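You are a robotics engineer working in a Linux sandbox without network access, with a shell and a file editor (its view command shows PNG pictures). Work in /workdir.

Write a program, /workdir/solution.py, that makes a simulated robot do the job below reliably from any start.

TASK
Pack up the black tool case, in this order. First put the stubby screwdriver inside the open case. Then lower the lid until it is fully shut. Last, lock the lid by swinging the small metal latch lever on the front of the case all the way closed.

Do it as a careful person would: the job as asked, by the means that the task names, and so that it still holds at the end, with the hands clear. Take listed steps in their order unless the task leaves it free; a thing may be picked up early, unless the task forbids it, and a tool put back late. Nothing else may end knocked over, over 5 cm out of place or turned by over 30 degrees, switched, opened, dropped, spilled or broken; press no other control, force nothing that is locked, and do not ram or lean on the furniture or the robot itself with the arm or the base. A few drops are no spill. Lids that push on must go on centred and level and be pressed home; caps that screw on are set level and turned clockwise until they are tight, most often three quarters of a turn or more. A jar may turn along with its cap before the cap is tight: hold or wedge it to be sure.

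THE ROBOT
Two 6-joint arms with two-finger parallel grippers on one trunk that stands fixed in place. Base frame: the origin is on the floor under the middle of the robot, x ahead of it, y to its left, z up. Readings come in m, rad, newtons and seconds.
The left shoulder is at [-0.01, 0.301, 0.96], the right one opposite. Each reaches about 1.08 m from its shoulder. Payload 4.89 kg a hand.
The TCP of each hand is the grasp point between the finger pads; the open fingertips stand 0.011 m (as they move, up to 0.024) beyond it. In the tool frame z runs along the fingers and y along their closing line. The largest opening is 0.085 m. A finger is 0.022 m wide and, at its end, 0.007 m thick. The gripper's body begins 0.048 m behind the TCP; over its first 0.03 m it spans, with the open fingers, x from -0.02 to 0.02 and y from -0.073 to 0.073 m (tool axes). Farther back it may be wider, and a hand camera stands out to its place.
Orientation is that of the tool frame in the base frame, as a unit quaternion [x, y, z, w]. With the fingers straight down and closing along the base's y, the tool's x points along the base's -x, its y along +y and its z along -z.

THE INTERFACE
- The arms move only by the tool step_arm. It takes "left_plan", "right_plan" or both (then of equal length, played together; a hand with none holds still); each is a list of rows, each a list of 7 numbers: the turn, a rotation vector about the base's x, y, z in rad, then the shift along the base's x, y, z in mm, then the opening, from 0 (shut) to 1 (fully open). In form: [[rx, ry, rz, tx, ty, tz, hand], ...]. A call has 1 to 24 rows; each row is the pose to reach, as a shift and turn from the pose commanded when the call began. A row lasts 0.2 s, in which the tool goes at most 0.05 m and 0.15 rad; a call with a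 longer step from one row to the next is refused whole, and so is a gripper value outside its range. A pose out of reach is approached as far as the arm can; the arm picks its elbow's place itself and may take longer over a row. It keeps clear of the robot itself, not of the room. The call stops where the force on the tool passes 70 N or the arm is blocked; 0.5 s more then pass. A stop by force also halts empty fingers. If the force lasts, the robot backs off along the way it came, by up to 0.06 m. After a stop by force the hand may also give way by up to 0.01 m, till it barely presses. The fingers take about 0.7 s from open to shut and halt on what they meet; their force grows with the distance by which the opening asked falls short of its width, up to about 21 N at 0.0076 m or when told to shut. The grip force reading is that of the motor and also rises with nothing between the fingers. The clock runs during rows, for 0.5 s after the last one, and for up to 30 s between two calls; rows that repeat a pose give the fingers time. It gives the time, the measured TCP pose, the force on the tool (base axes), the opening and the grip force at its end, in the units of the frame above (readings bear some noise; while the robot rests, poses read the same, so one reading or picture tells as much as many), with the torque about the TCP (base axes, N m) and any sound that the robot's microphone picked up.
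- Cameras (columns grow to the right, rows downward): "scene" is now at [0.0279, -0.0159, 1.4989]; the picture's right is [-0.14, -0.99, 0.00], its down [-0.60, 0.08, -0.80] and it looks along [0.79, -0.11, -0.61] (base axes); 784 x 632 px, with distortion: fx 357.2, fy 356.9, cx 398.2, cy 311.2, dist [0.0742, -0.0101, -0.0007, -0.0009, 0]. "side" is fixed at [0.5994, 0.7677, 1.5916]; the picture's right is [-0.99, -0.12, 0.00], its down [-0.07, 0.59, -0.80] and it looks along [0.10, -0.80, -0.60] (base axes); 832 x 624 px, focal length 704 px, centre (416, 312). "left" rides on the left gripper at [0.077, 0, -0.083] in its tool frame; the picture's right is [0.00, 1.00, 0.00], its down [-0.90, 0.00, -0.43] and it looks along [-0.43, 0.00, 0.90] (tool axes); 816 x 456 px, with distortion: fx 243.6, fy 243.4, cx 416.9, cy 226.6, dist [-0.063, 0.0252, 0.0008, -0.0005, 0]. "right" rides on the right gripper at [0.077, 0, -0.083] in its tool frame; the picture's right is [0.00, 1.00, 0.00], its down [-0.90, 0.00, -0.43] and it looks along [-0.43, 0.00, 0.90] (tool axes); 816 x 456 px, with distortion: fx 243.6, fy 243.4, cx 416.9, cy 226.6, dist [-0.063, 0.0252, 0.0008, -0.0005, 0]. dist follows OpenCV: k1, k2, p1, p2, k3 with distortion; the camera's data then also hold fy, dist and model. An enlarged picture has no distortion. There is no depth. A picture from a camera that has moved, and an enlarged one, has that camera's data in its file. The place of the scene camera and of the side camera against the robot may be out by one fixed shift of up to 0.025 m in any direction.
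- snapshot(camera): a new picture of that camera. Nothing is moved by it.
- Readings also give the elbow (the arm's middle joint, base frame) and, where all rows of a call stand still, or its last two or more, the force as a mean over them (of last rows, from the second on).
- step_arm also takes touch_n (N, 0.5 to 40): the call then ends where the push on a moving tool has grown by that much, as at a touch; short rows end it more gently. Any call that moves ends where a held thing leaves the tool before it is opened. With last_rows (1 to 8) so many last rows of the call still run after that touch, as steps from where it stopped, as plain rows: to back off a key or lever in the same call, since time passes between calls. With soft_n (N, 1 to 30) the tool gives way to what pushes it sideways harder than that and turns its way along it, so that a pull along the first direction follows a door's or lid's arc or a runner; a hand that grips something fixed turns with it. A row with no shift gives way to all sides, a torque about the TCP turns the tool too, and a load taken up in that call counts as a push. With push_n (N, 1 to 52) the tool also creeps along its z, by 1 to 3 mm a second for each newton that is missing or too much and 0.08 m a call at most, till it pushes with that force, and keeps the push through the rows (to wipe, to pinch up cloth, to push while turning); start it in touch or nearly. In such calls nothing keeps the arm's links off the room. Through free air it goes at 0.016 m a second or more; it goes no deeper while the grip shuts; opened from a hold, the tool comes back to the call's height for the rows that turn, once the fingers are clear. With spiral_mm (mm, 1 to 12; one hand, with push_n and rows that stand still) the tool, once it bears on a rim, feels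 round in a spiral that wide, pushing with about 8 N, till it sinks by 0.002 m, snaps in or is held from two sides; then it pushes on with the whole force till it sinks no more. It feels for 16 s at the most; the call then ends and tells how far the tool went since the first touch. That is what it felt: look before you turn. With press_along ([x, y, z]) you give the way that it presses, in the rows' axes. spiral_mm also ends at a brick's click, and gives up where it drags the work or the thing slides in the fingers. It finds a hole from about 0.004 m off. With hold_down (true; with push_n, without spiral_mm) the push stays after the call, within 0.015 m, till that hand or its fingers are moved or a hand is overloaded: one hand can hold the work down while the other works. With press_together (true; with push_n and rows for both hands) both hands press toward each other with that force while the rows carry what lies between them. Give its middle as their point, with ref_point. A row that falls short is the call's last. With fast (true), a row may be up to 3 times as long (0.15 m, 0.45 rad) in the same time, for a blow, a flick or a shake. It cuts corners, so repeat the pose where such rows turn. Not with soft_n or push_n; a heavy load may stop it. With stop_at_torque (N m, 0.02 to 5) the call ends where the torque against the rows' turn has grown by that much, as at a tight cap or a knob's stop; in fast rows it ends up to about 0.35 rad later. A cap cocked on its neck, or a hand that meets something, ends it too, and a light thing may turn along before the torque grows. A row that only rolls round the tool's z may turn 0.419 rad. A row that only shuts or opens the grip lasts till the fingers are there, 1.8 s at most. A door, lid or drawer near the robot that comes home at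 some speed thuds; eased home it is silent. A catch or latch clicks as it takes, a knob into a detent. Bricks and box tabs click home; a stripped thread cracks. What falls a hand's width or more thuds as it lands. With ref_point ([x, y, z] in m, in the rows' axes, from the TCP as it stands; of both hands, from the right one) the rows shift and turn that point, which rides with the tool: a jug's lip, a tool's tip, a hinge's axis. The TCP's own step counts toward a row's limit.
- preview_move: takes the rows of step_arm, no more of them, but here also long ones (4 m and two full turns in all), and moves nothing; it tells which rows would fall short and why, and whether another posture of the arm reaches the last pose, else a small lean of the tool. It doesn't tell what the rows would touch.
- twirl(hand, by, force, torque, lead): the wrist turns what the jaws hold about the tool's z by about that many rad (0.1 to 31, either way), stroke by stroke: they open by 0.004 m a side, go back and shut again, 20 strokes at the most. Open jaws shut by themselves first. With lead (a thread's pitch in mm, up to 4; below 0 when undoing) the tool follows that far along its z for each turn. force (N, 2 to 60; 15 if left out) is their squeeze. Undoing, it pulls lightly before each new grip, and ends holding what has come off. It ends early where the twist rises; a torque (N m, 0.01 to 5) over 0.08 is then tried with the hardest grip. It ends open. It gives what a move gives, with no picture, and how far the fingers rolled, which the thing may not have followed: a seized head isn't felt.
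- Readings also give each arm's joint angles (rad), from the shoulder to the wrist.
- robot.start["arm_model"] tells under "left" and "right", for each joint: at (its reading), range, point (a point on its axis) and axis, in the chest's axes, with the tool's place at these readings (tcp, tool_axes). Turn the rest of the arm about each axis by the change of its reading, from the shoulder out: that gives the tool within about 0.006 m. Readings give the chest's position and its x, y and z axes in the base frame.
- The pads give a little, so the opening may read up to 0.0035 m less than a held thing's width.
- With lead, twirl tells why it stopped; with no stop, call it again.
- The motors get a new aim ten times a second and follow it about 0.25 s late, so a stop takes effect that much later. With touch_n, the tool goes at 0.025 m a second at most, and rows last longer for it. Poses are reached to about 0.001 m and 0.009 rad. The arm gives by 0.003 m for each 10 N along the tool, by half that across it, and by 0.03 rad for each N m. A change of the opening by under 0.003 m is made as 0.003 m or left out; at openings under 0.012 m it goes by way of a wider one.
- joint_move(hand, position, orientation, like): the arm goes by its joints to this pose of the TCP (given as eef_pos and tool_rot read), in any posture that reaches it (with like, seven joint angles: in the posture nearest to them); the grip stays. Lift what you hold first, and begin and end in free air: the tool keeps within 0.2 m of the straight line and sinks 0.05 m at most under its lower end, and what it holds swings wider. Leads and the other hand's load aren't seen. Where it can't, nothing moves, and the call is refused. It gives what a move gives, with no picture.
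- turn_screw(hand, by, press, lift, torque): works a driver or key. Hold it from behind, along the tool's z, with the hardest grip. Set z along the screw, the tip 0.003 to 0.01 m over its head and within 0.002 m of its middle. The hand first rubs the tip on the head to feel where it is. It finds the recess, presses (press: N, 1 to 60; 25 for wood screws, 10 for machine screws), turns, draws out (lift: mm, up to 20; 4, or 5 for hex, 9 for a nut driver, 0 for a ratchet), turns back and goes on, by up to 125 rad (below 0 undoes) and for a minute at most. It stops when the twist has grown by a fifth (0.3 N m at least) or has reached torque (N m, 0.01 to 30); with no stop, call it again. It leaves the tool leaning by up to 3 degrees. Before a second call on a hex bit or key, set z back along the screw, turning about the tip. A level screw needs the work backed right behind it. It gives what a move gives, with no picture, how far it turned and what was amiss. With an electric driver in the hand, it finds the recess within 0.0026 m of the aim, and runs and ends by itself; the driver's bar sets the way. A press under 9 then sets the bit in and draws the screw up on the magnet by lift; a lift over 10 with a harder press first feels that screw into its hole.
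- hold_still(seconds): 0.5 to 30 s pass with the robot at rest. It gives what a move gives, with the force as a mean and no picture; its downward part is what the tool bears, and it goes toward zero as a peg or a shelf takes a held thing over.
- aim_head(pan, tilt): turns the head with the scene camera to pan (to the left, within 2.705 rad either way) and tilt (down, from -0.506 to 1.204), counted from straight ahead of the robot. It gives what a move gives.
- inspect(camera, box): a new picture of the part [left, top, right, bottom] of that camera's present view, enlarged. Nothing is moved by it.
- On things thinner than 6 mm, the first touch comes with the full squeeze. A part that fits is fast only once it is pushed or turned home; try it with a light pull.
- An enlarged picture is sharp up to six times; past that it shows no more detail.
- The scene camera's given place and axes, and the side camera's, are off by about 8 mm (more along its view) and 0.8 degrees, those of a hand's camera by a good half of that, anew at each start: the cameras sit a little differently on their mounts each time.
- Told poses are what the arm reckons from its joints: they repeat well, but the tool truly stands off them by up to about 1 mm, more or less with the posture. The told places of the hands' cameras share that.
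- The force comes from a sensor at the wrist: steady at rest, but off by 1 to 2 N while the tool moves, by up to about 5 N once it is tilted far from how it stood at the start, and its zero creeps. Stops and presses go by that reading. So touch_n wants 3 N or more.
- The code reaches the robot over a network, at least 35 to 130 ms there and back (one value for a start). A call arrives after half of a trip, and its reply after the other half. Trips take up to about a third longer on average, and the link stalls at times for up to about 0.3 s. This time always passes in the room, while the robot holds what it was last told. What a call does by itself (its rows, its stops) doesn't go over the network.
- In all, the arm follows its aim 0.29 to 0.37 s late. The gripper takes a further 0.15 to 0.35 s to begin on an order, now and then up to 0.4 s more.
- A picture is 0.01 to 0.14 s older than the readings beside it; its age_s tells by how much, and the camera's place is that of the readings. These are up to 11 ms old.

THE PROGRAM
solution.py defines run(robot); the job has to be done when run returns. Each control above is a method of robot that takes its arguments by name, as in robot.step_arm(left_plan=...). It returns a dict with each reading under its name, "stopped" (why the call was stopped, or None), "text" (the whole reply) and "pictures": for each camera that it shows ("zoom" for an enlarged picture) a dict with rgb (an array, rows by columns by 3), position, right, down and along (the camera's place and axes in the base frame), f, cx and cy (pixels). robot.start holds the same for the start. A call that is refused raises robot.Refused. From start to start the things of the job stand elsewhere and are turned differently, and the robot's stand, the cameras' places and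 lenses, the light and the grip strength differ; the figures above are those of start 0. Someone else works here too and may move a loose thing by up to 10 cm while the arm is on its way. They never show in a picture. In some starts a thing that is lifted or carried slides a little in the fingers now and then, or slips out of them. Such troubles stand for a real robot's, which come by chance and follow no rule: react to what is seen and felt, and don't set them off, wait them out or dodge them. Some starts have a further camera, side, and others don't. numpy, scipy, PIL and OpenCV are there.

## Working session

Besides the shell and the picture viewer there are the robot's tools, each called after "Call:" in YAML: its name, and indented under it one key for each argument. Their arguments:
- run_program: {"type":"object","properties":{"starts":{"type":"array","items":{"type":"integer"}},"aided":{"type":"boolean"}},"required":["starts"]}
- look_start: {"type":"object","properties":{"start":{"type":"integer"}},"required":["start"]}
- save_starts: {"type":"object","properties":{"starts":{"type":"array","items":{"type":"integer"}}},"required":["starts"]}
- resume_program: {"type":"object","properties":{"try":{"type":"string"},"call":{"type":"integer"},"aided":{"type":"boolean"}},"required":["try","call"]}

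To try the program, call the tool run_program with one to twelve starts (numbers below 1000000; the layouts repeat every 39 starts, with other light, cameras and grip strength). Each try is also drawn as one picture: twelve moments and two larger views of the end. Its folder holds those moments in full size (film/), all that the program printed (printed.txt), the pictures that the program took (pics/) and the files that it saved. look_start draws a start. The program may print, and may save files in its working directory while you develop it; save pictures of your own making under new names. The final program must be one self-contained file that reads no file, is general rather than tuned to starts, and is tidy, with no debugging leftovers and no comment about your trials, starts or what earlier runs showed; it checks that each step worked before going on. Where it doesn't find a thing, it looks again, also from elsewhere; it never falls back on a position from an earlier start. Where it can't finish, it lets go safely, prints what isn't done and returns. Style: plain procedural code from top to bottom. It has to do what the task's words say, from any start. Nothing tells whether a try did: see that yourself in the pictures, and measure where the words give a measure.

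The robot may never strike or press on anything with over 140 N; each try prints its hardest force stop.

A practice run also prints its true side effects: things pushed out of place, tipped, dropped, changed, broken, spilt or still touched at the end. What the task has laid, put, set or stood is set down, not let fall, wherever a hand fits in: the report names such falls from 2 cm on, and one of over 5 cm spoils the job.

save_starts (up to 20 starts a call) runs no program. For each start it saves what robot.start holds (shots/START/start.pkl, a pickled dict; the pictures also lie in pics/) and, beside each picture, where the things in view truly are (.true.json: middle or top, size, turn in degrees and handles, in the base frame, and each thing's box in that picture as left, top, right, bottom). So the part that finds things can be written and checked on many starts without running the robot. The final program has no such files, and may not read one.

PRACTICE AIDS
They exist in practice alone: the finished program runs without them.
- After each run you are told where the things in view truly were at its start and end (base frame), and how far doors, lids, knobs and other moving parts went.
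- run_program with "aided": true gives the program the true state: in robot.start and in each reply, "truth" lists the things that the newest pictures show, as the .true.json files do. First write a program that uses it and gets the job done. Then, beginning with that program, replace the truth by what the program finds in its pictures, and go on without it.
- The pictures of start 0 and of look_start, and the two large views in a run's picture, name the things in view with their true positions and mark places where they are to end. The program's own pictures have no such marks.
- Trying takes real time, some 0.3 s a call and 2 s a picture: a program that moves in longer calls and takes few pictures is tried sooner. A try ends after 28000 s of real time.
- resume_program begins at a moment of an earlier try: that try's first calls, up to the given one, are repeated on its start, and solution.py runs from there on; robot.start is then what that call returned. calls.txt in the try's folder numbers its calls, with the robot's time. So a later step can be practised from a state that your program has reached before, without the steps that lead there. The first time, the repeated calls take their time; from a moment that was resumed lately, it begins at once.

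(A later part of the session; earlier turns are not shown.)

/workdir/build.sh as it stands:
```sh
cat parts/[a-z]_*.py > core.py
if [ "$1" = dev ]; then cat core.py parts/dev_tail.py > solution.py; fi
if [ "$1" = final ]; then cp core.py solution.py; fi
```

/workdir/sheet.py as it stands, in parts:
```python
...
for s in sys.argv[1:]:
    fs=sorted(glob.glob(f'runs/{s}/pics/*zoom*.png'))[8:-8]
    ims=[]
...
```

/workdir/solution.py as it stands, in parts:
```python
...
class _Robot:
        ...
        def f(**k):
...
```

```bash
cd /workdir && sh build.sh final && cp solution.py final_v3.py && python3 -c "
import random
random.seed(5)
L=list(range(39));random.shuffle(L)
s=[39*random.randrange(30,25000)+l for l in L]
print(s[:12],s[12:24],s[24:36],L[36:],sep='\n')"
```

```text
[213938, 370875, 401977, 255352, 690299, 867419, 800821, 262891, 233319, 883749, 252773, 490928]
[383017, 28732, 462737, 531400, 213257, 187364, 338299, 84402, 425256, 386282, 771906, 750234]
[5477, 762813, 867523, 905568, 433014, 85538, 397286, 455296, 392304, 615552, 891179, 404704]
[33, 22, 16]
```

Call:
run_program:
  starts: [213938,370875,401977,255352,690299,867419,800821,262891,233319,883749,252773,490928]

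```text
start 213938: the program ran to its end; ended at 269 s after 104 calls; force stops 0; side effects: none; picture: runs/023_start213938/film.png
truly, at the start (base frame, m): stubby screwdriver middle [0.95, 0.2, 0.776], turned -90.0 degrees; tool case top [0.97, -0.15, 0.768], turned -90.0 degrees; tool case lid middle [1.093, -0.15, 1.001], turned to 80.0 degrees (shut 0.0, open 105.0); tool case latch middle [0.843, -0.319, 0.858], turned to 80.0 degrees (shut 0.0, open 80.0)
truly, at the end (base frame, m): stubby screwdriver middle [0.965, -0.09, 0.784], turned -46.0 degrees; tool case top [0.97, -0.15, 0.768], turned -90.0 degrees; tool case lid middle [0.969, -0.15, 0.907], turned to -0.0 degrees (shut 0.0, open 105.0); tool case latch middle [0.843, -0.29, 0.881], turned to -0.0 degrees (shut 0.0, open 80.0)
truly, parts that move: tool case lid turns from 0 (shut) to 105 (open) degrees: 80 at the start, -0 to 80.1 on the way, -0 at the end; tool case latch turns from 0 (shut) to 80 (open) degrees: 80 at the start, -0 to 80 on the way, -0 at the end
The screwdriver could not be grasped where it was seen; looking for it again.
Done: the screwdriver is in the case, the lid is shut and the latch is closed.

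start 370875: the program ran to its end; ended at 244 s after 95 calls; force stops 0; side effects: none; picture: runs/023_start370875/film.png
truly, at the start (base frame, m): stubby screwdriver middle [0.827, 0.187, 0.776], turned 128.0 degrees; tool case top [0.87, -0.2, 0.768], turned -90.0 degrees; tool case lid middle [0.993, -0.2, 1.001], turned to 80.0 degrees (shut 0.0, open 105.0); tool case latch middle [0.743, -0.369, 0.858], turned to 80.0 degrees (shut 0.0, open 80.0)
truly, at the end (base frame, m): stubby screwdriver middle [0.863, -0.155, 0.784], turned 104.0 degrees; tool case top [0.87, -0.2, 0.768], turned -90.0 degrees; tool case lid middle [0.869, -0.2, 0.907], turned to -0.0 degrees (shut 0.0, open 105.0); tool case latch middle [0.743, -0.34, 0.881], turned to -0.0 degrees (shut 0.0, open 80.0)
truly, parts that move: tool case lid turns from 0 (shut) to 105 (open) degrees: 80 at the start, -0 to 80.1 on the way, -0 at the end; tool case latch turns from 0 (shut) to 80 (open) degrees: 80 at the start, -0 to 80 on the way, -0 at the end
Done: the screwdriver is in the case, the lid is shut and the latch is closed.

start 401977: the program ran to its end; ended at 263 s after 97 calls; force stops 0; side effects: none; picture: runs/023_start401977/film.png
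truly, at the start (base frame, m): stubby screwdriver middle [0.806, 0.206, 0.776], turned 10.0 degrees; tool case top [0.92, -0.15, 0.768], turned -90.0 degrees; tool case lid middle [1.043, -0.15, 1.001], turned to 80.0 degrees (shut 0.0, open 105.0); tool case latch middle [0.793, -0.319, 0.858], turned to 80.0 degrees (shut 0.0, open 80.0)
truly, at the end (base frame, m): stubby screwdriver middle [0.957, -0.112, 0.784], turned 45.0 degrees; tool case top [0.92, -0.15, 0.768], turned -90.0 degrees; tool case lid middle [0.919, -0.15, 0.907], turned to -0.0 degrees (shut 0.0, open 105.0); tool case latch middle [0.793, -0.29, 0.881], turned to -0.0 degrees (shut 0.0, open 80.0)
truly, parts that move: tool case lid turns from 0 (shut) to 105 (open) degrees: 80 at the start, -0 to 80.1 on the way, -0 at the end; tool case latch turns from 0 (shut) to 80 (open) degrees: 80 at the start, -0 to 80 on the way, -0 at the end
Done: the screwdriver is in the case, the lid is shut and the latch is closed.

start 255352: the program ran to its end; ended at 243 s after 93 calls; force stops 0; side effects: none; picture: runs/023_start255352/film.png
truly, at the start (base frame, m): stubby screwdriver middle [0.79, 0.18, 0.776], turned 115.0 degrees; tool case top [0.77, -0.1, 0.768], turned -90.0 degrees; tool case lid middle [0.893, -0.1, 1.001], turned to 80.0 degrees (shut 0.0, open 105.0); tool case latch middle [0.643, -0.269, 0.858], turned to 80.0 degrees (shut 0.0, open 80.0)
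truly, at the end (base frame, m): stubby screwdriver middle [0.759, -0.056, 0.784], turned 112.0 degrees; tool case top [0.77, -0.1, 0.768], turned -90.0 degrees; tool case lid middle [0.769, -0.1, 0.907], turned to -0.0 degrees (shut 0.0, open 105.0); tool case latch middle [0.643, -0.24, 0.881], turned to -0.0 degrees (shut 0.0, open 80.0)
truly, parts that move: tool case lid turns from 0 (shut) to 105 (open) degrees: 80 at the start, -0 to 80.2 on the way, -0 at the end; tool case latch turns from 0 (shut) to 80 (open) degrees: 80 at the start, -0 to 80 on the way, -0 at the end
Done: the screwdriver is in the case, the lid is shut and the latch is closed.

start 690299: the program ran to its end; ended at 233 s after 92 calls; force stops 0; side effects: none; picture: runs/023_start690299/film.png
truly, at the start (base frame, m): stubby screwdriver middle [0.85, 0.2, 0.776], turned -90.0 degrees; tool case top [0.87, -0.15, 0.768], turned -90.0 degrees; tool case lid middle [0.993, -0.15, 1.001], turned to 80.0 degrees (shut 0.0, open 105.0); tool case latch middle [0.743, -0.319, 0.858], turned to 80.0 degrees (shut 0.0, open 80.0)
truly, at the end (base frame, m): stubby screwdriver middle [0.875, -0.153, 0.784], turned -76.0 degrees; tool case top [0.87, -0.15, 0.768], turned -90.0 degrees; tool case lid middle [0.869, -0.15, 0.907], turned to -0.0 degrees (shut 0.0, open 105.0); tool case latch middle [0.743, -0.29, 0.881], turned to -0.0 degrees (shut 0.0, open 80.0)
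truly, parts that move: tool case lid turns from 0 (shut) to 105 (open) degrees: 80 at the start, -0 to 80.3 on the way, -0 at the end; tool case latch turns from 0 (shut) to 80 (open) degrees: 80 at the start, -0 to 80 on the way, -0 at the end
Done: the screwdriver is in the case, the lid is shut and the latch is closed.

start 867419: the program ran to its end; ended at 240 s after 94 calls; force stops 0; side effects: none; picture: runs/023_start867419/film.png
truly, at the start (base frame, m): stubby screwdriver middle [0.957, 0.221, 0.776], turned -174.0 degrees; tool case top [0.87, -0.05, 0.768], turned -90.0 degrees; tool case lid middle [0.993, -0.05, 1.001], turned to 80.0 degrees (shut 0.0, open 105.0); tool case latch middle [0.743, -0.219, 0.858], turned to 80.0 degrees (shut 0.0, open 80.0)
truly, at the end (base frame, m): stubby screwdriver middle [0.87, 0.019, 0.784], turned 105.0 degrees; tool case top [0.87, -0.05, 0.768], turned -90.0 degrees; tool case lid middle [0.869, -0.05, 0.907], turned to -0.0 degrees (shut 0.0, open 105.0); tool case latch middle [0.743, -0.19, 0.881], turned to -0.0 degrees (shut 0.0, open 80.0)
truly, parts that move: tool case lid turns from 0 (shut) to 105 (open) degrees: 80 at the start, -0 to 80.3 on the way, -0 at the end; tool case latch turns from 0 (shut) to 80 (open) degrees: 80 at the start, -0 to 80 on the way, -0 at the end
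Done: the screwdriver is in the case, the lid is shut and the latch is closed.

start 800821: the program ran to its end; ended at 254 s after 99 calls; force stops 0; side effects: none; picture: runs/023_start800821/film.png
truly, at the start (base frame, m): stubby screwdriver middle [0.824, 0.197, 0.776], turned -153.0 degrees; tool case top [0.77, -0.1, 0.768], turned -90.0 degrees; tool case lid middle [0.893, -0.1, 1.001], turned to 80.0 degrees (shut 0.0, open 105.0); tool case latch middle [0.643, -0.269, 0.858], turned to 80.0 degrees (shut 0.0, open 80.0)
truly, at the end (base frame, m): stubby screwdriver middle [0.733, -0.058, 0.784], turned -135.0 degrees; tool case top [0.77, -0.1, 0.768], turned -90.0 degrees; tool case lid middle [0.769, -0.1, 0.907], turned to -0.0 degrees (shut 0.0, open 105.0); tool case latch middle [0.643, -0.24, 0.881], turned to -0.0 degrees (shut 0.0, open 80.0)
truly, parts that move: tool case lid turns from 0 (shut) to 105 (open) degrees: 80 at the start, -0 to 80.1 on the way, -0 at the end; tool case latch turns from 0 (shut) to 80 (open) degrees: 80 at the start, -0 to 80 on the way, -0 at the end
Done: the screwdriver is in the case, the lid is shut and the latch is closed.

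start 262891: the program ran to its end; ended at 229 s after 92 calls; force stops 0; side effects: none; picture: runs/023_start262891/film.png
truly, at the start (base frame, m): stubby screwdriver middle [0.85, 0.35, 0.776], turned -90.0 degrees; tool case top [0.87, 0.0, 0.768], turned -90.0 degrees; tool case lid middle [0.993, 0.0, 1.001], turned to 80.0 degrees (shut 0.0, open 105.0); tool case latch middle [0.743, -0.169, 0.858], turned to 80.0 degrees (shut 0.0, open 80.0)
truly, at the end (base frame, m): stubby screwdriver middle [0.833, 0.04, 0.784], turned -135.0 degrees; tool case top [0.87, 0.0, 0.768], turned -90.0 degrees; tool case lid middle [0.869, 0.0, 0.907], turned to -0.0 degrees (shut 0.0, open 105.0); tool case latch middle [0.743, -0.14, 0.881], turned to -0.0 degrees (shut 0.0, open 80.0)
truly, parts that move: tool case lid turns from 0 (shut) to 105 (open) degrees: 80 at the start, -0 to 80.1 on the way, -0 at the end; tool case latch turns from 0 (shut) to 80 (open) degrees: 80 at the start, -0 to 80 on the way, -0 at the end
Done: the screwdriver is in the case, the lid is shut and the latch is closed.

start 233319: the program ran to its end; ended at 229 s after 93 calls; force stops 0; side effects: none; picture: runs/023_start233319/film.png
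truly, at the start (base frame, m): stubby screwdriver middle [0.986, 0.348, 0.776], turned -115.0 degrees; tool case top [0.92, -0.05, 0.768], turned -90.0 degrees; tool case lid middle [1.043, -0.05, 1.001], turned to 80.0 degrees (shut 0.0, open 105.0); tool case latch middle [0.793, -0.219, 0.858], turned to 80.0 degrees (shut 0.0, open 80.0)
truly, at the end (base frame, m): stubby screwdriver middle [0.9, -0.024, 0.784], turned -151.0 degrees; tool case top [0.92, -0.05, 0.768], turned -90.0 degrees; tool case lid middle [0.919, -0.05, 0.907], turned to -0.0 degrees (shut 0.0, open 105.0); tool case latch middle [0.793, -0.19, 0.881], turned to -0.0 degrees (shut 0.0, open 80.0)
truly, parts that move: tool case lid turns from 0 (shut) to 105 (open) degrees: 80 at the start, -0 to 80.3 on the way, -0 at the end; tool case latch turns from 0 (shut) to 80 (open) degrees: 80 at the start, -0 to 80 on the way, -0 at the end
Done: the screwdriver is in the case, the lid is shut and the latch is closed.

start 883749: the program ran to its end; ended at 272 s after 104 calls; force stops 0; side effects: none; picture: runs/023_start883749/film.png
truly, at the start (base frame, m): stubby screwdriver middle [0.994, 0.131, 0.776], turned 45.0 degrees; tool case top [0.92, -0.15, 0.768], turned -90.0 degrees; tool case lid middle [1.043, -0.15, 1.001], turned to 80.0 degrees (shut 0.0, open 105.0); tool case latch middle [0.793, -0.319, 0.858], turned to 80.0 degrees (shut 0.0, open 80.0)
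truly, at the end (base frame, m): stubby screwdriver middle [0.947, -0.127, 0.784], turned -50.0 degrees; tool case top [0.92, -0.15, 0.768], turned -90.0 degrees; tool case lid middle [0.919, -0.15, 0.907], turned to -0.0 degrees (shut 0.0, open 105.0); tool case latch middle [0.793, -0.29, 0.881], turned to -0.0 degrees (shut 0.0, open 80.0)
truly, parts that move: tool case lid turns from 0 (shut) to 105 (open) degrees: 80 at the start, 0 to 80.2 on the way, -0 at the end; tool case latch turns from 0 (shut) to 80 (open) degrees: 80 at the start, -0 to 80 on the way, -0 at the end
The screwdriver could not be grasped where it was seen; looking for it again.
Done: the screwdriver is in the case, the lid is shut and the latch is closed.

start 252773: the program ran to its end; ended at 232 s after 92 calls; force stops 0; side effects: none; picture: runs/023_start252773/film.png
truly, at the start (base frame, m): stubby screwdriver middle [0.728, 0.491, 0.776], turned 131.0 degrees; tool case top [0.87, -0.05, 0.768], turned -90.0 degrees; tool case lid middle [0.993, -0.05, 1.001], turned to 80.0 degrees (shut 0.0, open 105.0); tool case latch middle [0.743, -0.219, 0.858], turned to 80.0 degrees (shut 0.0, open 80.0)
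truly, at the end (base frame, m): stubby screwdriver middle [0.852, 0.013, 0.784], turned 105.0 degrees; tool case top [0.87, -0.05, 0.768], turned -90.0 degrees; tool case lid middle [0.869, -0.05, 0.907], turned to -0.0 degrees (shut 0.0, open 105.0); tool case latch middle [0.743, -0.19, 0.881], turned to -0.0 degrees (shut 0.0, open 80.0)
truly, parts that move: tool case lid turns from 0 (shut) to 105 (open) degrees: 80 at the start, -0 to 80.1 on the way, -0 at the end; tool case latch turns from 0 (shut) to 80 (open) degrees: 80 at the start, -0 to 80 on the way, -0 at the end
Done: the screwdriver is in the case, the lid is shut and the latch is closed.

start 490928: the program ran to its end; ended at 242 s after 93 calls; force stops 0; side effects: none; picture: runs/023_start490928/film.png
truly, at the start (base frame, m): stubby screwdriver middle [0.991, 0.386, 0.776], turned 169.0 degrees; tool case top [0.82, -0.1, 0.768], turned -90.0 degrees; tool case lid middle [0.943, -0.1, 1.001], turned to 80.0 degrees (shut 0.0, open 105.0); tool case latch middle [0.693, -0.269, 0.858], turned to 80.0 degrees (shut 0.0, open 80.0)
truly, at the end (base frame, m): stubby screwdriver middle [0.812, -0.055, 0.784], turned 107.0 degrees; tool case top [0.82, -0.1, 0.768], turned -90.0 degrees; tool case lid middle [0.819, -0.1, 0.907], turned to -0.0 degrees (shut 0.0, open 105.0); tool case latch middle [0.693, -0.24, 0.881], turned to -0.0 degrees (shut 0.0, open 80.0)
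truly, parts that move: tool case lid turns from 0 (shut) to 105 (open) degrees: 80 at the start, -0 to 80 on the way, -0 at the end; tool case latch turns from 0 (shut) to 80 (open) degrees: 80 at the start, -0 to 80 on the way, -0 at the end
Done: the screwdriver is in the case, the lid is shut and the latch is closed.
```

Call:
run_program:
  starts: [383017,28732,462737,531400,213257,187364,338299,84402,425256,386282,771906,750234]

```text
start 383017: the program ran to its end; ended at 240 s after 93 calls; force stops 0; side effects: none; picture: runs/024_start383017/film.png
truly, at the start (base frame, m): stubby screwdriver middle [0.69, 0.407, 0.776], turned -7.0 degrees; tool case top [0.82, -0.1, 0.768], turned -90.0 degrees; tool case lid middle [0.943, -0.1, 1.001], turned to 80.0 degrees (shut 0.0, open 105.0); tool case latch middle [0.693, -0.269, 0.858], turned to 80.0 degrees (shut 0.0, open 80.0)
truly, at the end (base frame, m): stubby screwdriver middle [0.817, -0.085, 0.784], turned -75.0 degrees; tool case top [0.82, -0.1, 0.768], turned -90.0 degrees; tool case lid middle [0.819, -0.1, 0.907], turned to -0.0 degrees (shut 0.0, open 105.0); tool case latch middle [0.693, -0.24, 0.881], turned to -0.0 degrees (shut 0.0, open 80.0)
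truly, parts that move: tool case lid turns from 0 (shut) to 105 (open) degrees: 80 at the start, -0 to 80.1 on the way, -0 at the end; tool case latch turns from 0 (shut) to 80 (open) degrees: 80 at the start, -0 to 80 on the way, -0 at the end
Done: the screwdriver is in the case, the lid is shut and the latch is closed.

start 28732: the program ran to its end; ended at 267 s after 103 calls; force stops 0; side effects: none; picture: runs/024_start28732/film.png
truly, at the start (base frame, m): stubby screwdriver middle [0.85, 0.3, 0.776], turned -90.0 degrees; tool case top [0.87, -0.05, 0.768], turned -90.0 degrees; tool case lid middle [0.993, -0.05, 1.001], turned to 80.0 degrees (shut 0.0, open 105.0); tool case latch middle [0.743, -0.219, 0.858], turned to 80.0 degrees (shut 0.0, open 80.0)
truly, at the end (base frame, m): stubby screwdriver middle [0.867, -0.036, 0.784], turned -75.0 degrees; tool case top [0.87, -0.05, 0.768], turned -90.0 degrees; tool case lid middle [0.869, -0.05, 0.907], turned to -0.0 degrees (shut 0.0, open 105.0); tool case latch middle [0.743, -0.19, 0.881], turned to -0.0 degrees (shut 0.0, open 80.0)
truly, parts that move: tool case lid turns from 0 (shut) to 105 (open) degrees: 80 at the start, -0 to 80.2 on the way, -0 at the end; tool case latch turns from 0 (shut) to 80 (open) degrees: 80 at the start, -0 to 80 on the way, -0 at the end
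The screwdriver slipped out of the fingers; looking for it again.
Done: the screwdriver is in the case, the lid is shut and the latch is closed.

start 462737: the program ran to its end; ended at 239 s after 93 calls; force stops 0; side effects: none; picture: runs/024_start462737/film.png
truly, at the start (base frame, m): stubby screwdriver middle [0.953, 0.16, 0.776], turned 17.0 degrees; tool case top [0.77, -0.15, 0.768], turned -90.0 degrees; tool case lid middle [0.893, -0.15, 1.001], turned to 80.0 degrees (shut 0.0, open 105.0); tool case latch middle [0.643, -0.319, 0.858], turned to 80.0 degrees (shut 0.0, open 80.0)
truly, at the end (base frame, m): stubby screwdriver middle [0.787, -0.113, 0.784], turned 45.0 degrees; tool case top [0.77, -0.15, 0.768], turned -90.0 degrees; tool case lid middle [0.769, -0.15, 0.907], turned to -0.0 degrees (shut 0.0, open 105.0); tool case latch middle [0.643, -0.29, 0.881], turned to -0.0 degrees (shut 0.0, open 80.0)
truly, parts that move: tool case lid turns from 0 (shut) to 105 (open) degrees: 80 at the start, -0 to 80.4 on the way, -0 at the end; tool case latch turns from 0 (shut) to 80 (open) degrees: 80 at the start, -0 to 80 on the way, -0 at the end
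Done: the screwdriver is in the case, the lid is shut and the latch is closed.

start 531400: the program ran to its end; ended at 239 s after 92 calls; force stops 0; side effects: none; picture: runs/024_start531400/film.png
truly, at the start (base frame, m): stubby screwdriver middle [0.8, 0.25, 0.776], turned -90.0 degrees; tool case top [0.82, -0.1, 0.768], turned -90.0 degrees; tool case lid middle [0.943, -0.1, 1.001], turned to 80.0 degrees (shut 0.0, open 105.0); tool case latch middle [0.693, -0.269, 0.858], turned to 80.0 degrees (shut 0.0, open 80.0)
truly, at the end (base frame, m): stubby screwdriver middle [0.786, -0.062, 0.784], turned -134.0 degrees; tool case top [0.82, -0.1, 0.768], turned -90.0 degrees; tool case lid middle [0.819, -0.1, 0.907], turned to -0.0 degrees (shut 0.0, open 105.0); tool case latch middle [0.693, -0.24, 0.881], turned to -0.0 degrees (shut 0.0, open 80.0)
truly, parts that move: tool case lid turns from 0 (shut) to 105 (open) degrees: 80 at the start, -0 to 80.3 on the way, -0 at the end; tool case latch turns from 0 (shut) to 80 (open) degrees: 80 at the start, -0 to 80 on the way, -0 at the end
Done: the screwdriver is in the case, the lid is shut and the latch is closed.

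start 213257: the program ran to its end; ended at 239 s after 94 calls; force stops 0; side effects: none; picture: runs/024_start213257/film.png
truly, at the start (base frame, m): stubby screwdriver middle [0.9, 0.2, 0.776], turned -90.0 degrees; tool case top [0.92, -0.15, 0.768], turned -90.0 degrees; tool case lid middle [1.043, -0.15, 1.001], turned to 80.0 degrees (shut 0.0, open 105.0); tool case latch middle [0.793, -0.319, 0.858], turned to 80.0 degrees (shut 0.0, open 80.0)
truly, at the end (base frame, m): stubby screwdriver middle [0.95, -0.148, 0.784], turned -45.0 degrees; tool case top [0.92, -0.15, 0.768], turned -90.0 degrees; tool case lid middle [0.919, -0.15, 0.907], turned to -0.0 degrees (shut 0.0, open 105.0); tool case latch middle [0.793, -0.29, 0.881], turned to -0.0 degrees (shut 0.0, open 80.0)
truly, parts that move: tool case lid turns from 0 (shut) to 105 (open) degrees: 80 at the start, 0 to 80.3 on the way, -0 at the end; tool case latch turns from 0 (shut) to 80 (open) degrees: 80 at the start, -0 to 80 on the way, -0 at the end
Done: the screwdriver is in the case, the lid is shut and the latch is closed.

start 187364: the program ran to its end; ended at 251 s after 94 calls; force stops 0; side effects: none; picture: runs/024_start187364/film.png
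truly, at the start (base frame, m): stubby screwdriver middle [0.85, 0.337, 0.776], turned 97.0 degrees; tool case top [0.97, -0.15, 0.768], turned -90.0 degrees; tool case lid middle [1.093, -0.15, 1.001], turned to 80.0 degrees (shut 0.0, open 105.0); tool case latch middle [0.843, -0.319, 0.858], turned to 80.0 degrees (shut 0.0, open 80.0)
truly, at the end (base frame, m): stubby screwdriver middle [0.935, -0.054, 0.784], turned 136.0 degrees; tool case top [0.97, -0.15, 0.768], turned -90.0 degrees; tool case lid middle [0.969, -0.15, 0.907], turned to -0.0 degrees (shut 0.0, open 105.0); tool case latch middle [0.843, -0.29, 0.881], turned to -0.0 degrees (shut 0.0, open 80.0)
truly, parts that move: tool case lid turns from 0 (shut) to 105 (open) degrees: 80 at the start, -0 to 80.2 on the way, -0 at the end; tool case latch turns from 0 (shut) to 80 (open) degrees: 80 at the start, -0 to 80 on the way, -0 at the end
Done: the screwdriver is in the case, the lid is shut and the latch is closed.

start 338299: the program ran to its end; ended at 280 s after 106 calls; force stops 0; side effects: none; picture: runs/024_start338299/film.png
truly, at the start (base frame, m): stubby screwdriver middle [0.866, 0.418, 0.776], turned 168.0 degrees; tool case top [0.82, -0.15, 0.768], turned -90.0 degrees; tool case lid middle [0.943, -0.15, 1.001], turned to 80.0 degrees (shut 0.0, open 105.0); tool case latch middle [0.693, -0.319, 0.858], turned to 80.0 degrees (shut 0.0, open 80.0)
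truly, at the end (base frame, m): stubby screwdriver middle [0.811, -0.104, 0.784], turned 106.0 degrees; tool case top [0.82, -0.15, 0.768], turned -90.0 degrees; tool case lid middle [0.819, -0.15, 0.907], turned to -0.0 degrees (shut 0.0, open 105.0); tool case latch middle [0.693, -0.29, 0.881], turned to -0.0 degrees (shut 0.0, open 80.0)
truly, parts that move: tool case lid turns from 0 (shut) to 105 (open) degrees: 80 at the start, -0 to 80.2 on the way, -0 at the end; tool case latch turns from 0 (shut) to 80 (open) degrees: 80 at the start, -0 to 80 on the way, -0 at the end
The screwdriver could not be grasped where it was seen; looking for it again.
Done: the screwdriver is in the case, the lid is shut and the latch is closed.

start 84402: the program ran to its end; ended at 246 s after 94 calls; force stops 0; side effects: none; picture: runs/024_start84402/film.png
truly, at the start (base frame, m): stubby screwdriver middle [0.9, 0.3, 0.776], turned -90.0 degrees; tool case top [0.92, -0.05, 0.768], turned -90.0 degrees; tool case lid middle [1.043, -0.05, 1.001], turned to 80.0 degrees (shut 0.0, open 105.0); tool case latch middle [0.793, -0.219, 0.858], turned to 80.0 degrees (shut 0.0, open 80.0)
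truly, at the end (base frame, m): stubby screwdriver middle [0.926, -0.055, 0.784], turned -75.0 degrees; tool case top [0.92, -0.05, 0.768], turned -90.0 degrees; tool case lid middle [0.919, -0.05, 0.907], turned to -0.0 degrees (shut 0.0, open 105.0); tool case latch middle [0.793, -0.19, 0.881], turned to -0.0 degrees (shut 0.0, open 80.0)
truly, parts that move: tool case lid turns from 0 (shut) to 105 (open) degrees: 80 at the start, -0 to 80.1 on the way, -0 at the end; tool case latch turns from 0 (shut) to 80 (open) degrees: 80 at the start, -0 to 80 on the way, -0 at the end
Done: the screwdriver is in the case, the lid is shut and the latch is closed.

start 425256: the program ran to its end; ended at 247 s after 95 calls; force stops 0; side effects: none; picture: runs/024_start425256/film.png
truly, at the start (base frame, m): stubby screwdriver middle [0.99, 0.236, 0.776], turned 59.0 degrees; tool case top [0.97, -0.15, 0.768], turned -90.0 degrees; tool case lid middle [1.093, -0.15, 1.001], turned to 80.0 degrees (shut 0.0, open 105.0); tool case latch middle [0.843, -0.319, 0.858], turned to 80.0 degrees (shut 0.0, open 80.0)
truly, at the end (base frame, m): stubby screwdriver middle [0.966, -0.091, 0.784], turned -46.0 degrees; tool case top [0.97, -0.15, 0.768], turned -90.0 degrees; tool case lid middle [0.969, -0.15, 0.907], turned to -0.0 degrees (shut 0.0, open 105.0); tool case latch middle [0.843, -0.29, 0.881], turned to -0.0 degrees (shut 0.0, open 80.0)
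truly, parts that move: tool case lid turns from 0 (shut) to 105 (open) degrees: 80 at the start, -0 to 80.2 on the way, -0 at the end; tool case latch turns from 0 (shut) to 80 (open) degrees: 80 at the start, -0 to 80 on the way, -0 at the end
Done: the screwdriver is in the case, the lid is shut and the latch is closed.

start 386282: the program ran to its end; ended at 241 s after 92 calls; force stops 0; side effects: none; picture: runs/024_start386282/film.png
truly, at the start (base frame, m): stubby screwdriver middle [0.8, 0.2, 0.776], turned -90.0 degrees; tool case top [0.82, -0.15, 0.768], turned -90.0 degrees; tool case lid middle [0.943, -0.15, 1.001], turned to 80.0 degrees (shut 0.0, open 105.0); tool case latch middle [0.693, -0.319, 0.858], turned to 80.0 degrees (shut 0.0, open 80.0)
truly, at the end (base frame, m): stubby screwdriver middle [0.783, -0.109, 0.784], turned -133.0 degrees; tool case top [0.82, -0.15, 0.768], turned -90.0 degrees; tool case lid middle [0.819, -0.15, 0.907], turned to -0.0 degrees (shut 0.0, open 105.0); tool case latch middle [0.693, -0.29, 0.881], turned to -0.0 degrees (shut 0.0, open 80.0)
truly, parts that move: tool case lid turns from 0 (shut) to 105 (open) degrees: 80 at the start, -0 to 80.2 on the way, -0 at the end; tool case latch turns from 0 (shut) to 80 (open) degrees: 80 at the start, -0 to 80 on the way, -0 at the end
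Done: the screwdriver is in the case, the lid is shut and the latch is closed.

start 771906: the program ran to its end; ended at 242 s after 97 calls; force stops 0; side effects: none; picture: runs/024_start771906/film.png
truly, at the start (base frame, m): stubby screwdriver middle [1.024, 0.262, 0.776], turned 23.0 degrees; tool case top [0.92, -0.15, 0.768], turned -90.0 degrees; tool case lid middle [1.043, -0.15, 1.001], turned to 80.0 degrees (shut 0.0, open 105.0); tool case latch middle [0.793, -0.319, 0.858], turned to 80.0 degrees (shut 0.0, open 80.0)
truly, at the end (base frame, m): stubby screwdriver middle [0.942, -0.125, 0.784], turned -61.0 degrees; tool case top [0.92, -0.15, 0.768], turned -90.0 degrees; tool case lid middle [0.919, -0.15, 0.907], turned to -0.0 degrees (shut 0.0, open 105.0); tool case latch middle [0.793, -0.29, 0.881], turned to -0.0 degrees (shut 0.0, open 80.0)
truly, parts that move: tool case lid turns from 0 (shut) to 105 (open) degrees: 80 at the start, -0 to 80.1 on the way, -0 at the end; tool case latch turns from 0 (shut) to 80 (open) degrees: 80 at the start, -0 to 80 on the way, -0 at the end
Done: the screwdriver is in the case, the lid is shut and the latch is closed.

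start 750234: the program ran to its end; ended at 235 s after 92 calls; force stops 0; side effects: none; picture: runs/024_start750234/film.png
truly, at the start (base frame, m): stubby screwdriver middle [0.71, 0.163, 0.776], turned 107.0 degrees; tool case top [0.82, -0.15, 0.768], turned -90.0 degrees; tool case lid middle [0.943, -0.15, 1.001], turned to 80.0 degrees (shut 0.0, open 105.0); tool case latch middle [0.693, -0.319, 0.858], turned to 80.0 degrees (shut 0.0, open 80.0)
truly, at the end (base frame, m): stubby screwdriver middle [0.814, -0.104, 0.784], turned 104.0 degrees; tool case top [0.82, -0.15, 0.768], turned -90.0 degrees; tool case lid middle [0.819, -0.15, 0.907], turned to -0.0 degrees (shut 0.0, open 105.0); tool case latch middle [0.693, -0.29, 0.881], turned to -0.0 degrees (shut 0.0, open 80.0)
truly, parts that move: tool case lid turns from 0 (shut) to 105 (open) degrees: 80 at the start, -0 to 80.2 on the way, -0 at the end; tool case latch turns from 0 (shut) to 80 (open) degrees: 80 at the start, -0 to 80 on the way, -0 at the end
Done: the screwdriver is in the case, the lid is shut and the latch is closed.
```

```bash
cd /workdir && python3 - <<'E'
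import glob,cv2,numpy as np
def tile(f,t,W=315,H=180):
    im=cv2.imread(f); h,w=im.shape[:2]; k=min((W-4)/w,(H-4)/h); im=cv2.resize(im,None,fx=k,fy=k,interpolation=cv2.INTER_AREA)
    c=np.zeros((H,W,3),np.uint8); c[:im.shape[0],:im.shape[1]]=im; cv2.putText(c,t,(4,16),0,0.5,(0,255,0),2); return c
rows=[]
for s in ('023_start213938','023_start883749','024_start338299','024_start28732'):
    fs=sorted(glob.glob(f'runs/{s}/pics/*zoom*.png'))[8:-8]; print(s,len(fs))
    rows.append(np.hstack([tile(f,s[9:]+' '+f.split('/')[-1][:3]) for f in (fs[:4]+fs[-1:])]))
ims=[tile(sorted(glob.glob(d+'/pics/*zoom*.png'))[-1],d.split('start')[1],262,150) for d in sorted(glob.glob('runs/024_*'))]
for i in (0,6): rows.append(np.pad(np.hstack(ims[i:i+6]),((0,0),(0,3),(0,0))))
cv2.imwrite('sheet18.png',np.vstack(rows))
E
cmp solution.py runs/024_start750234/solution.py && cmp solution.py final_v3.py && echo same
```

```text
023_start213938 5
023_start883749 5
024_start338299 5
024_start28732 5
same
```

View /workdir/sheet18.png

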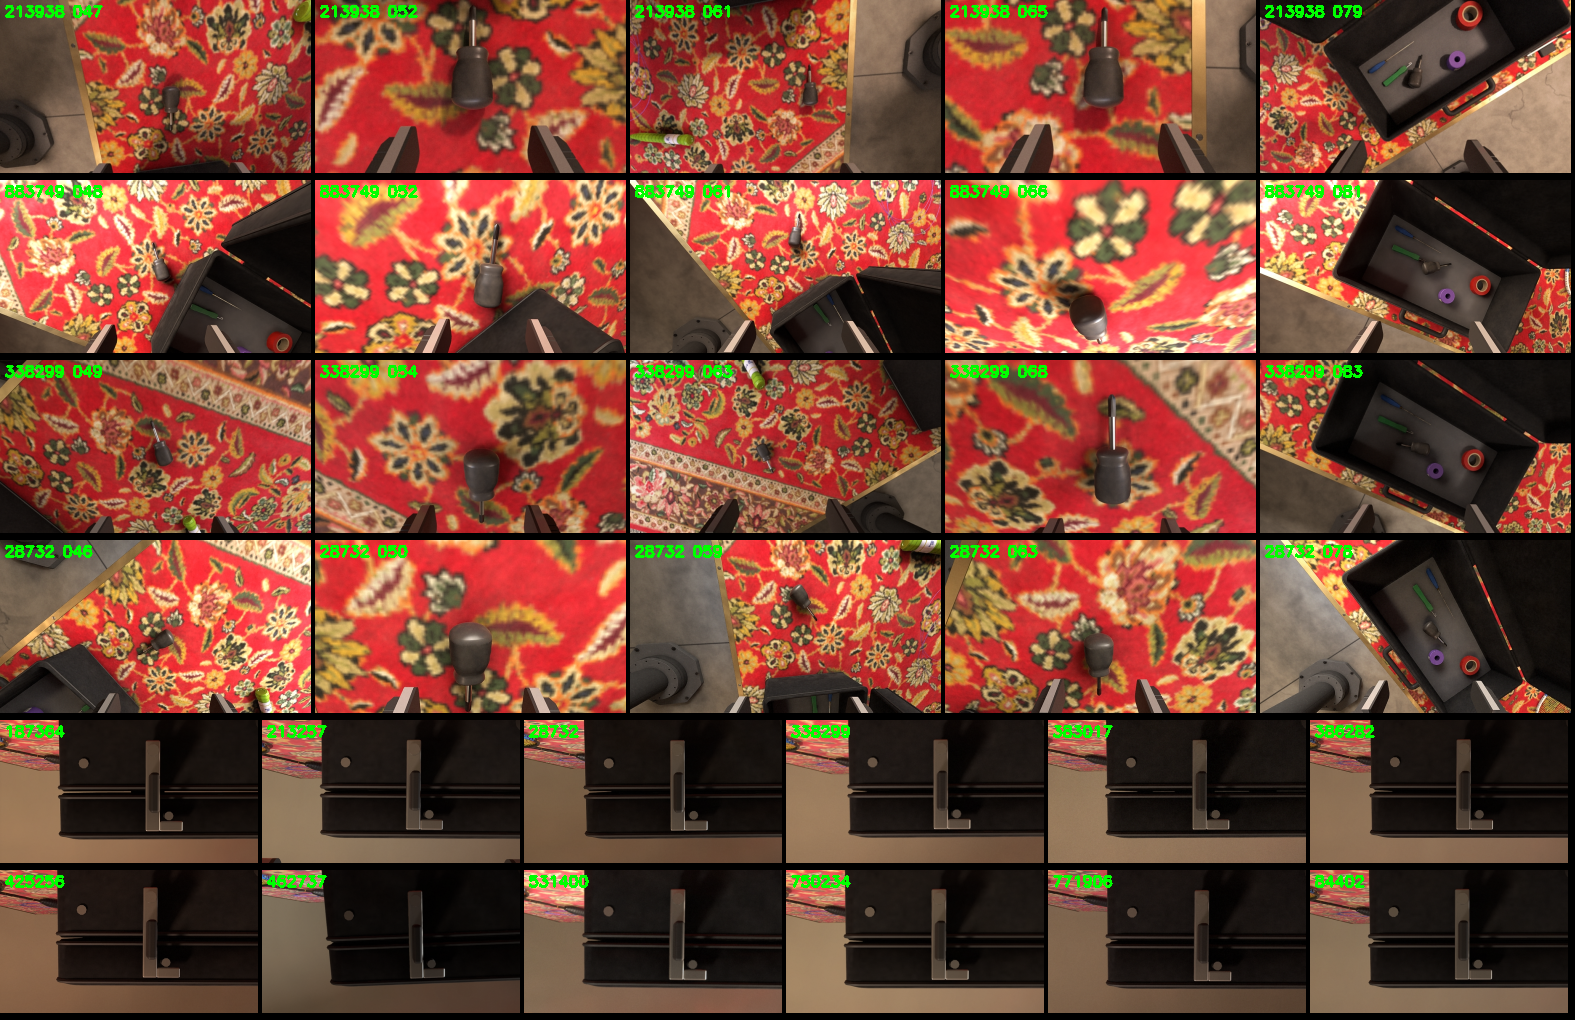

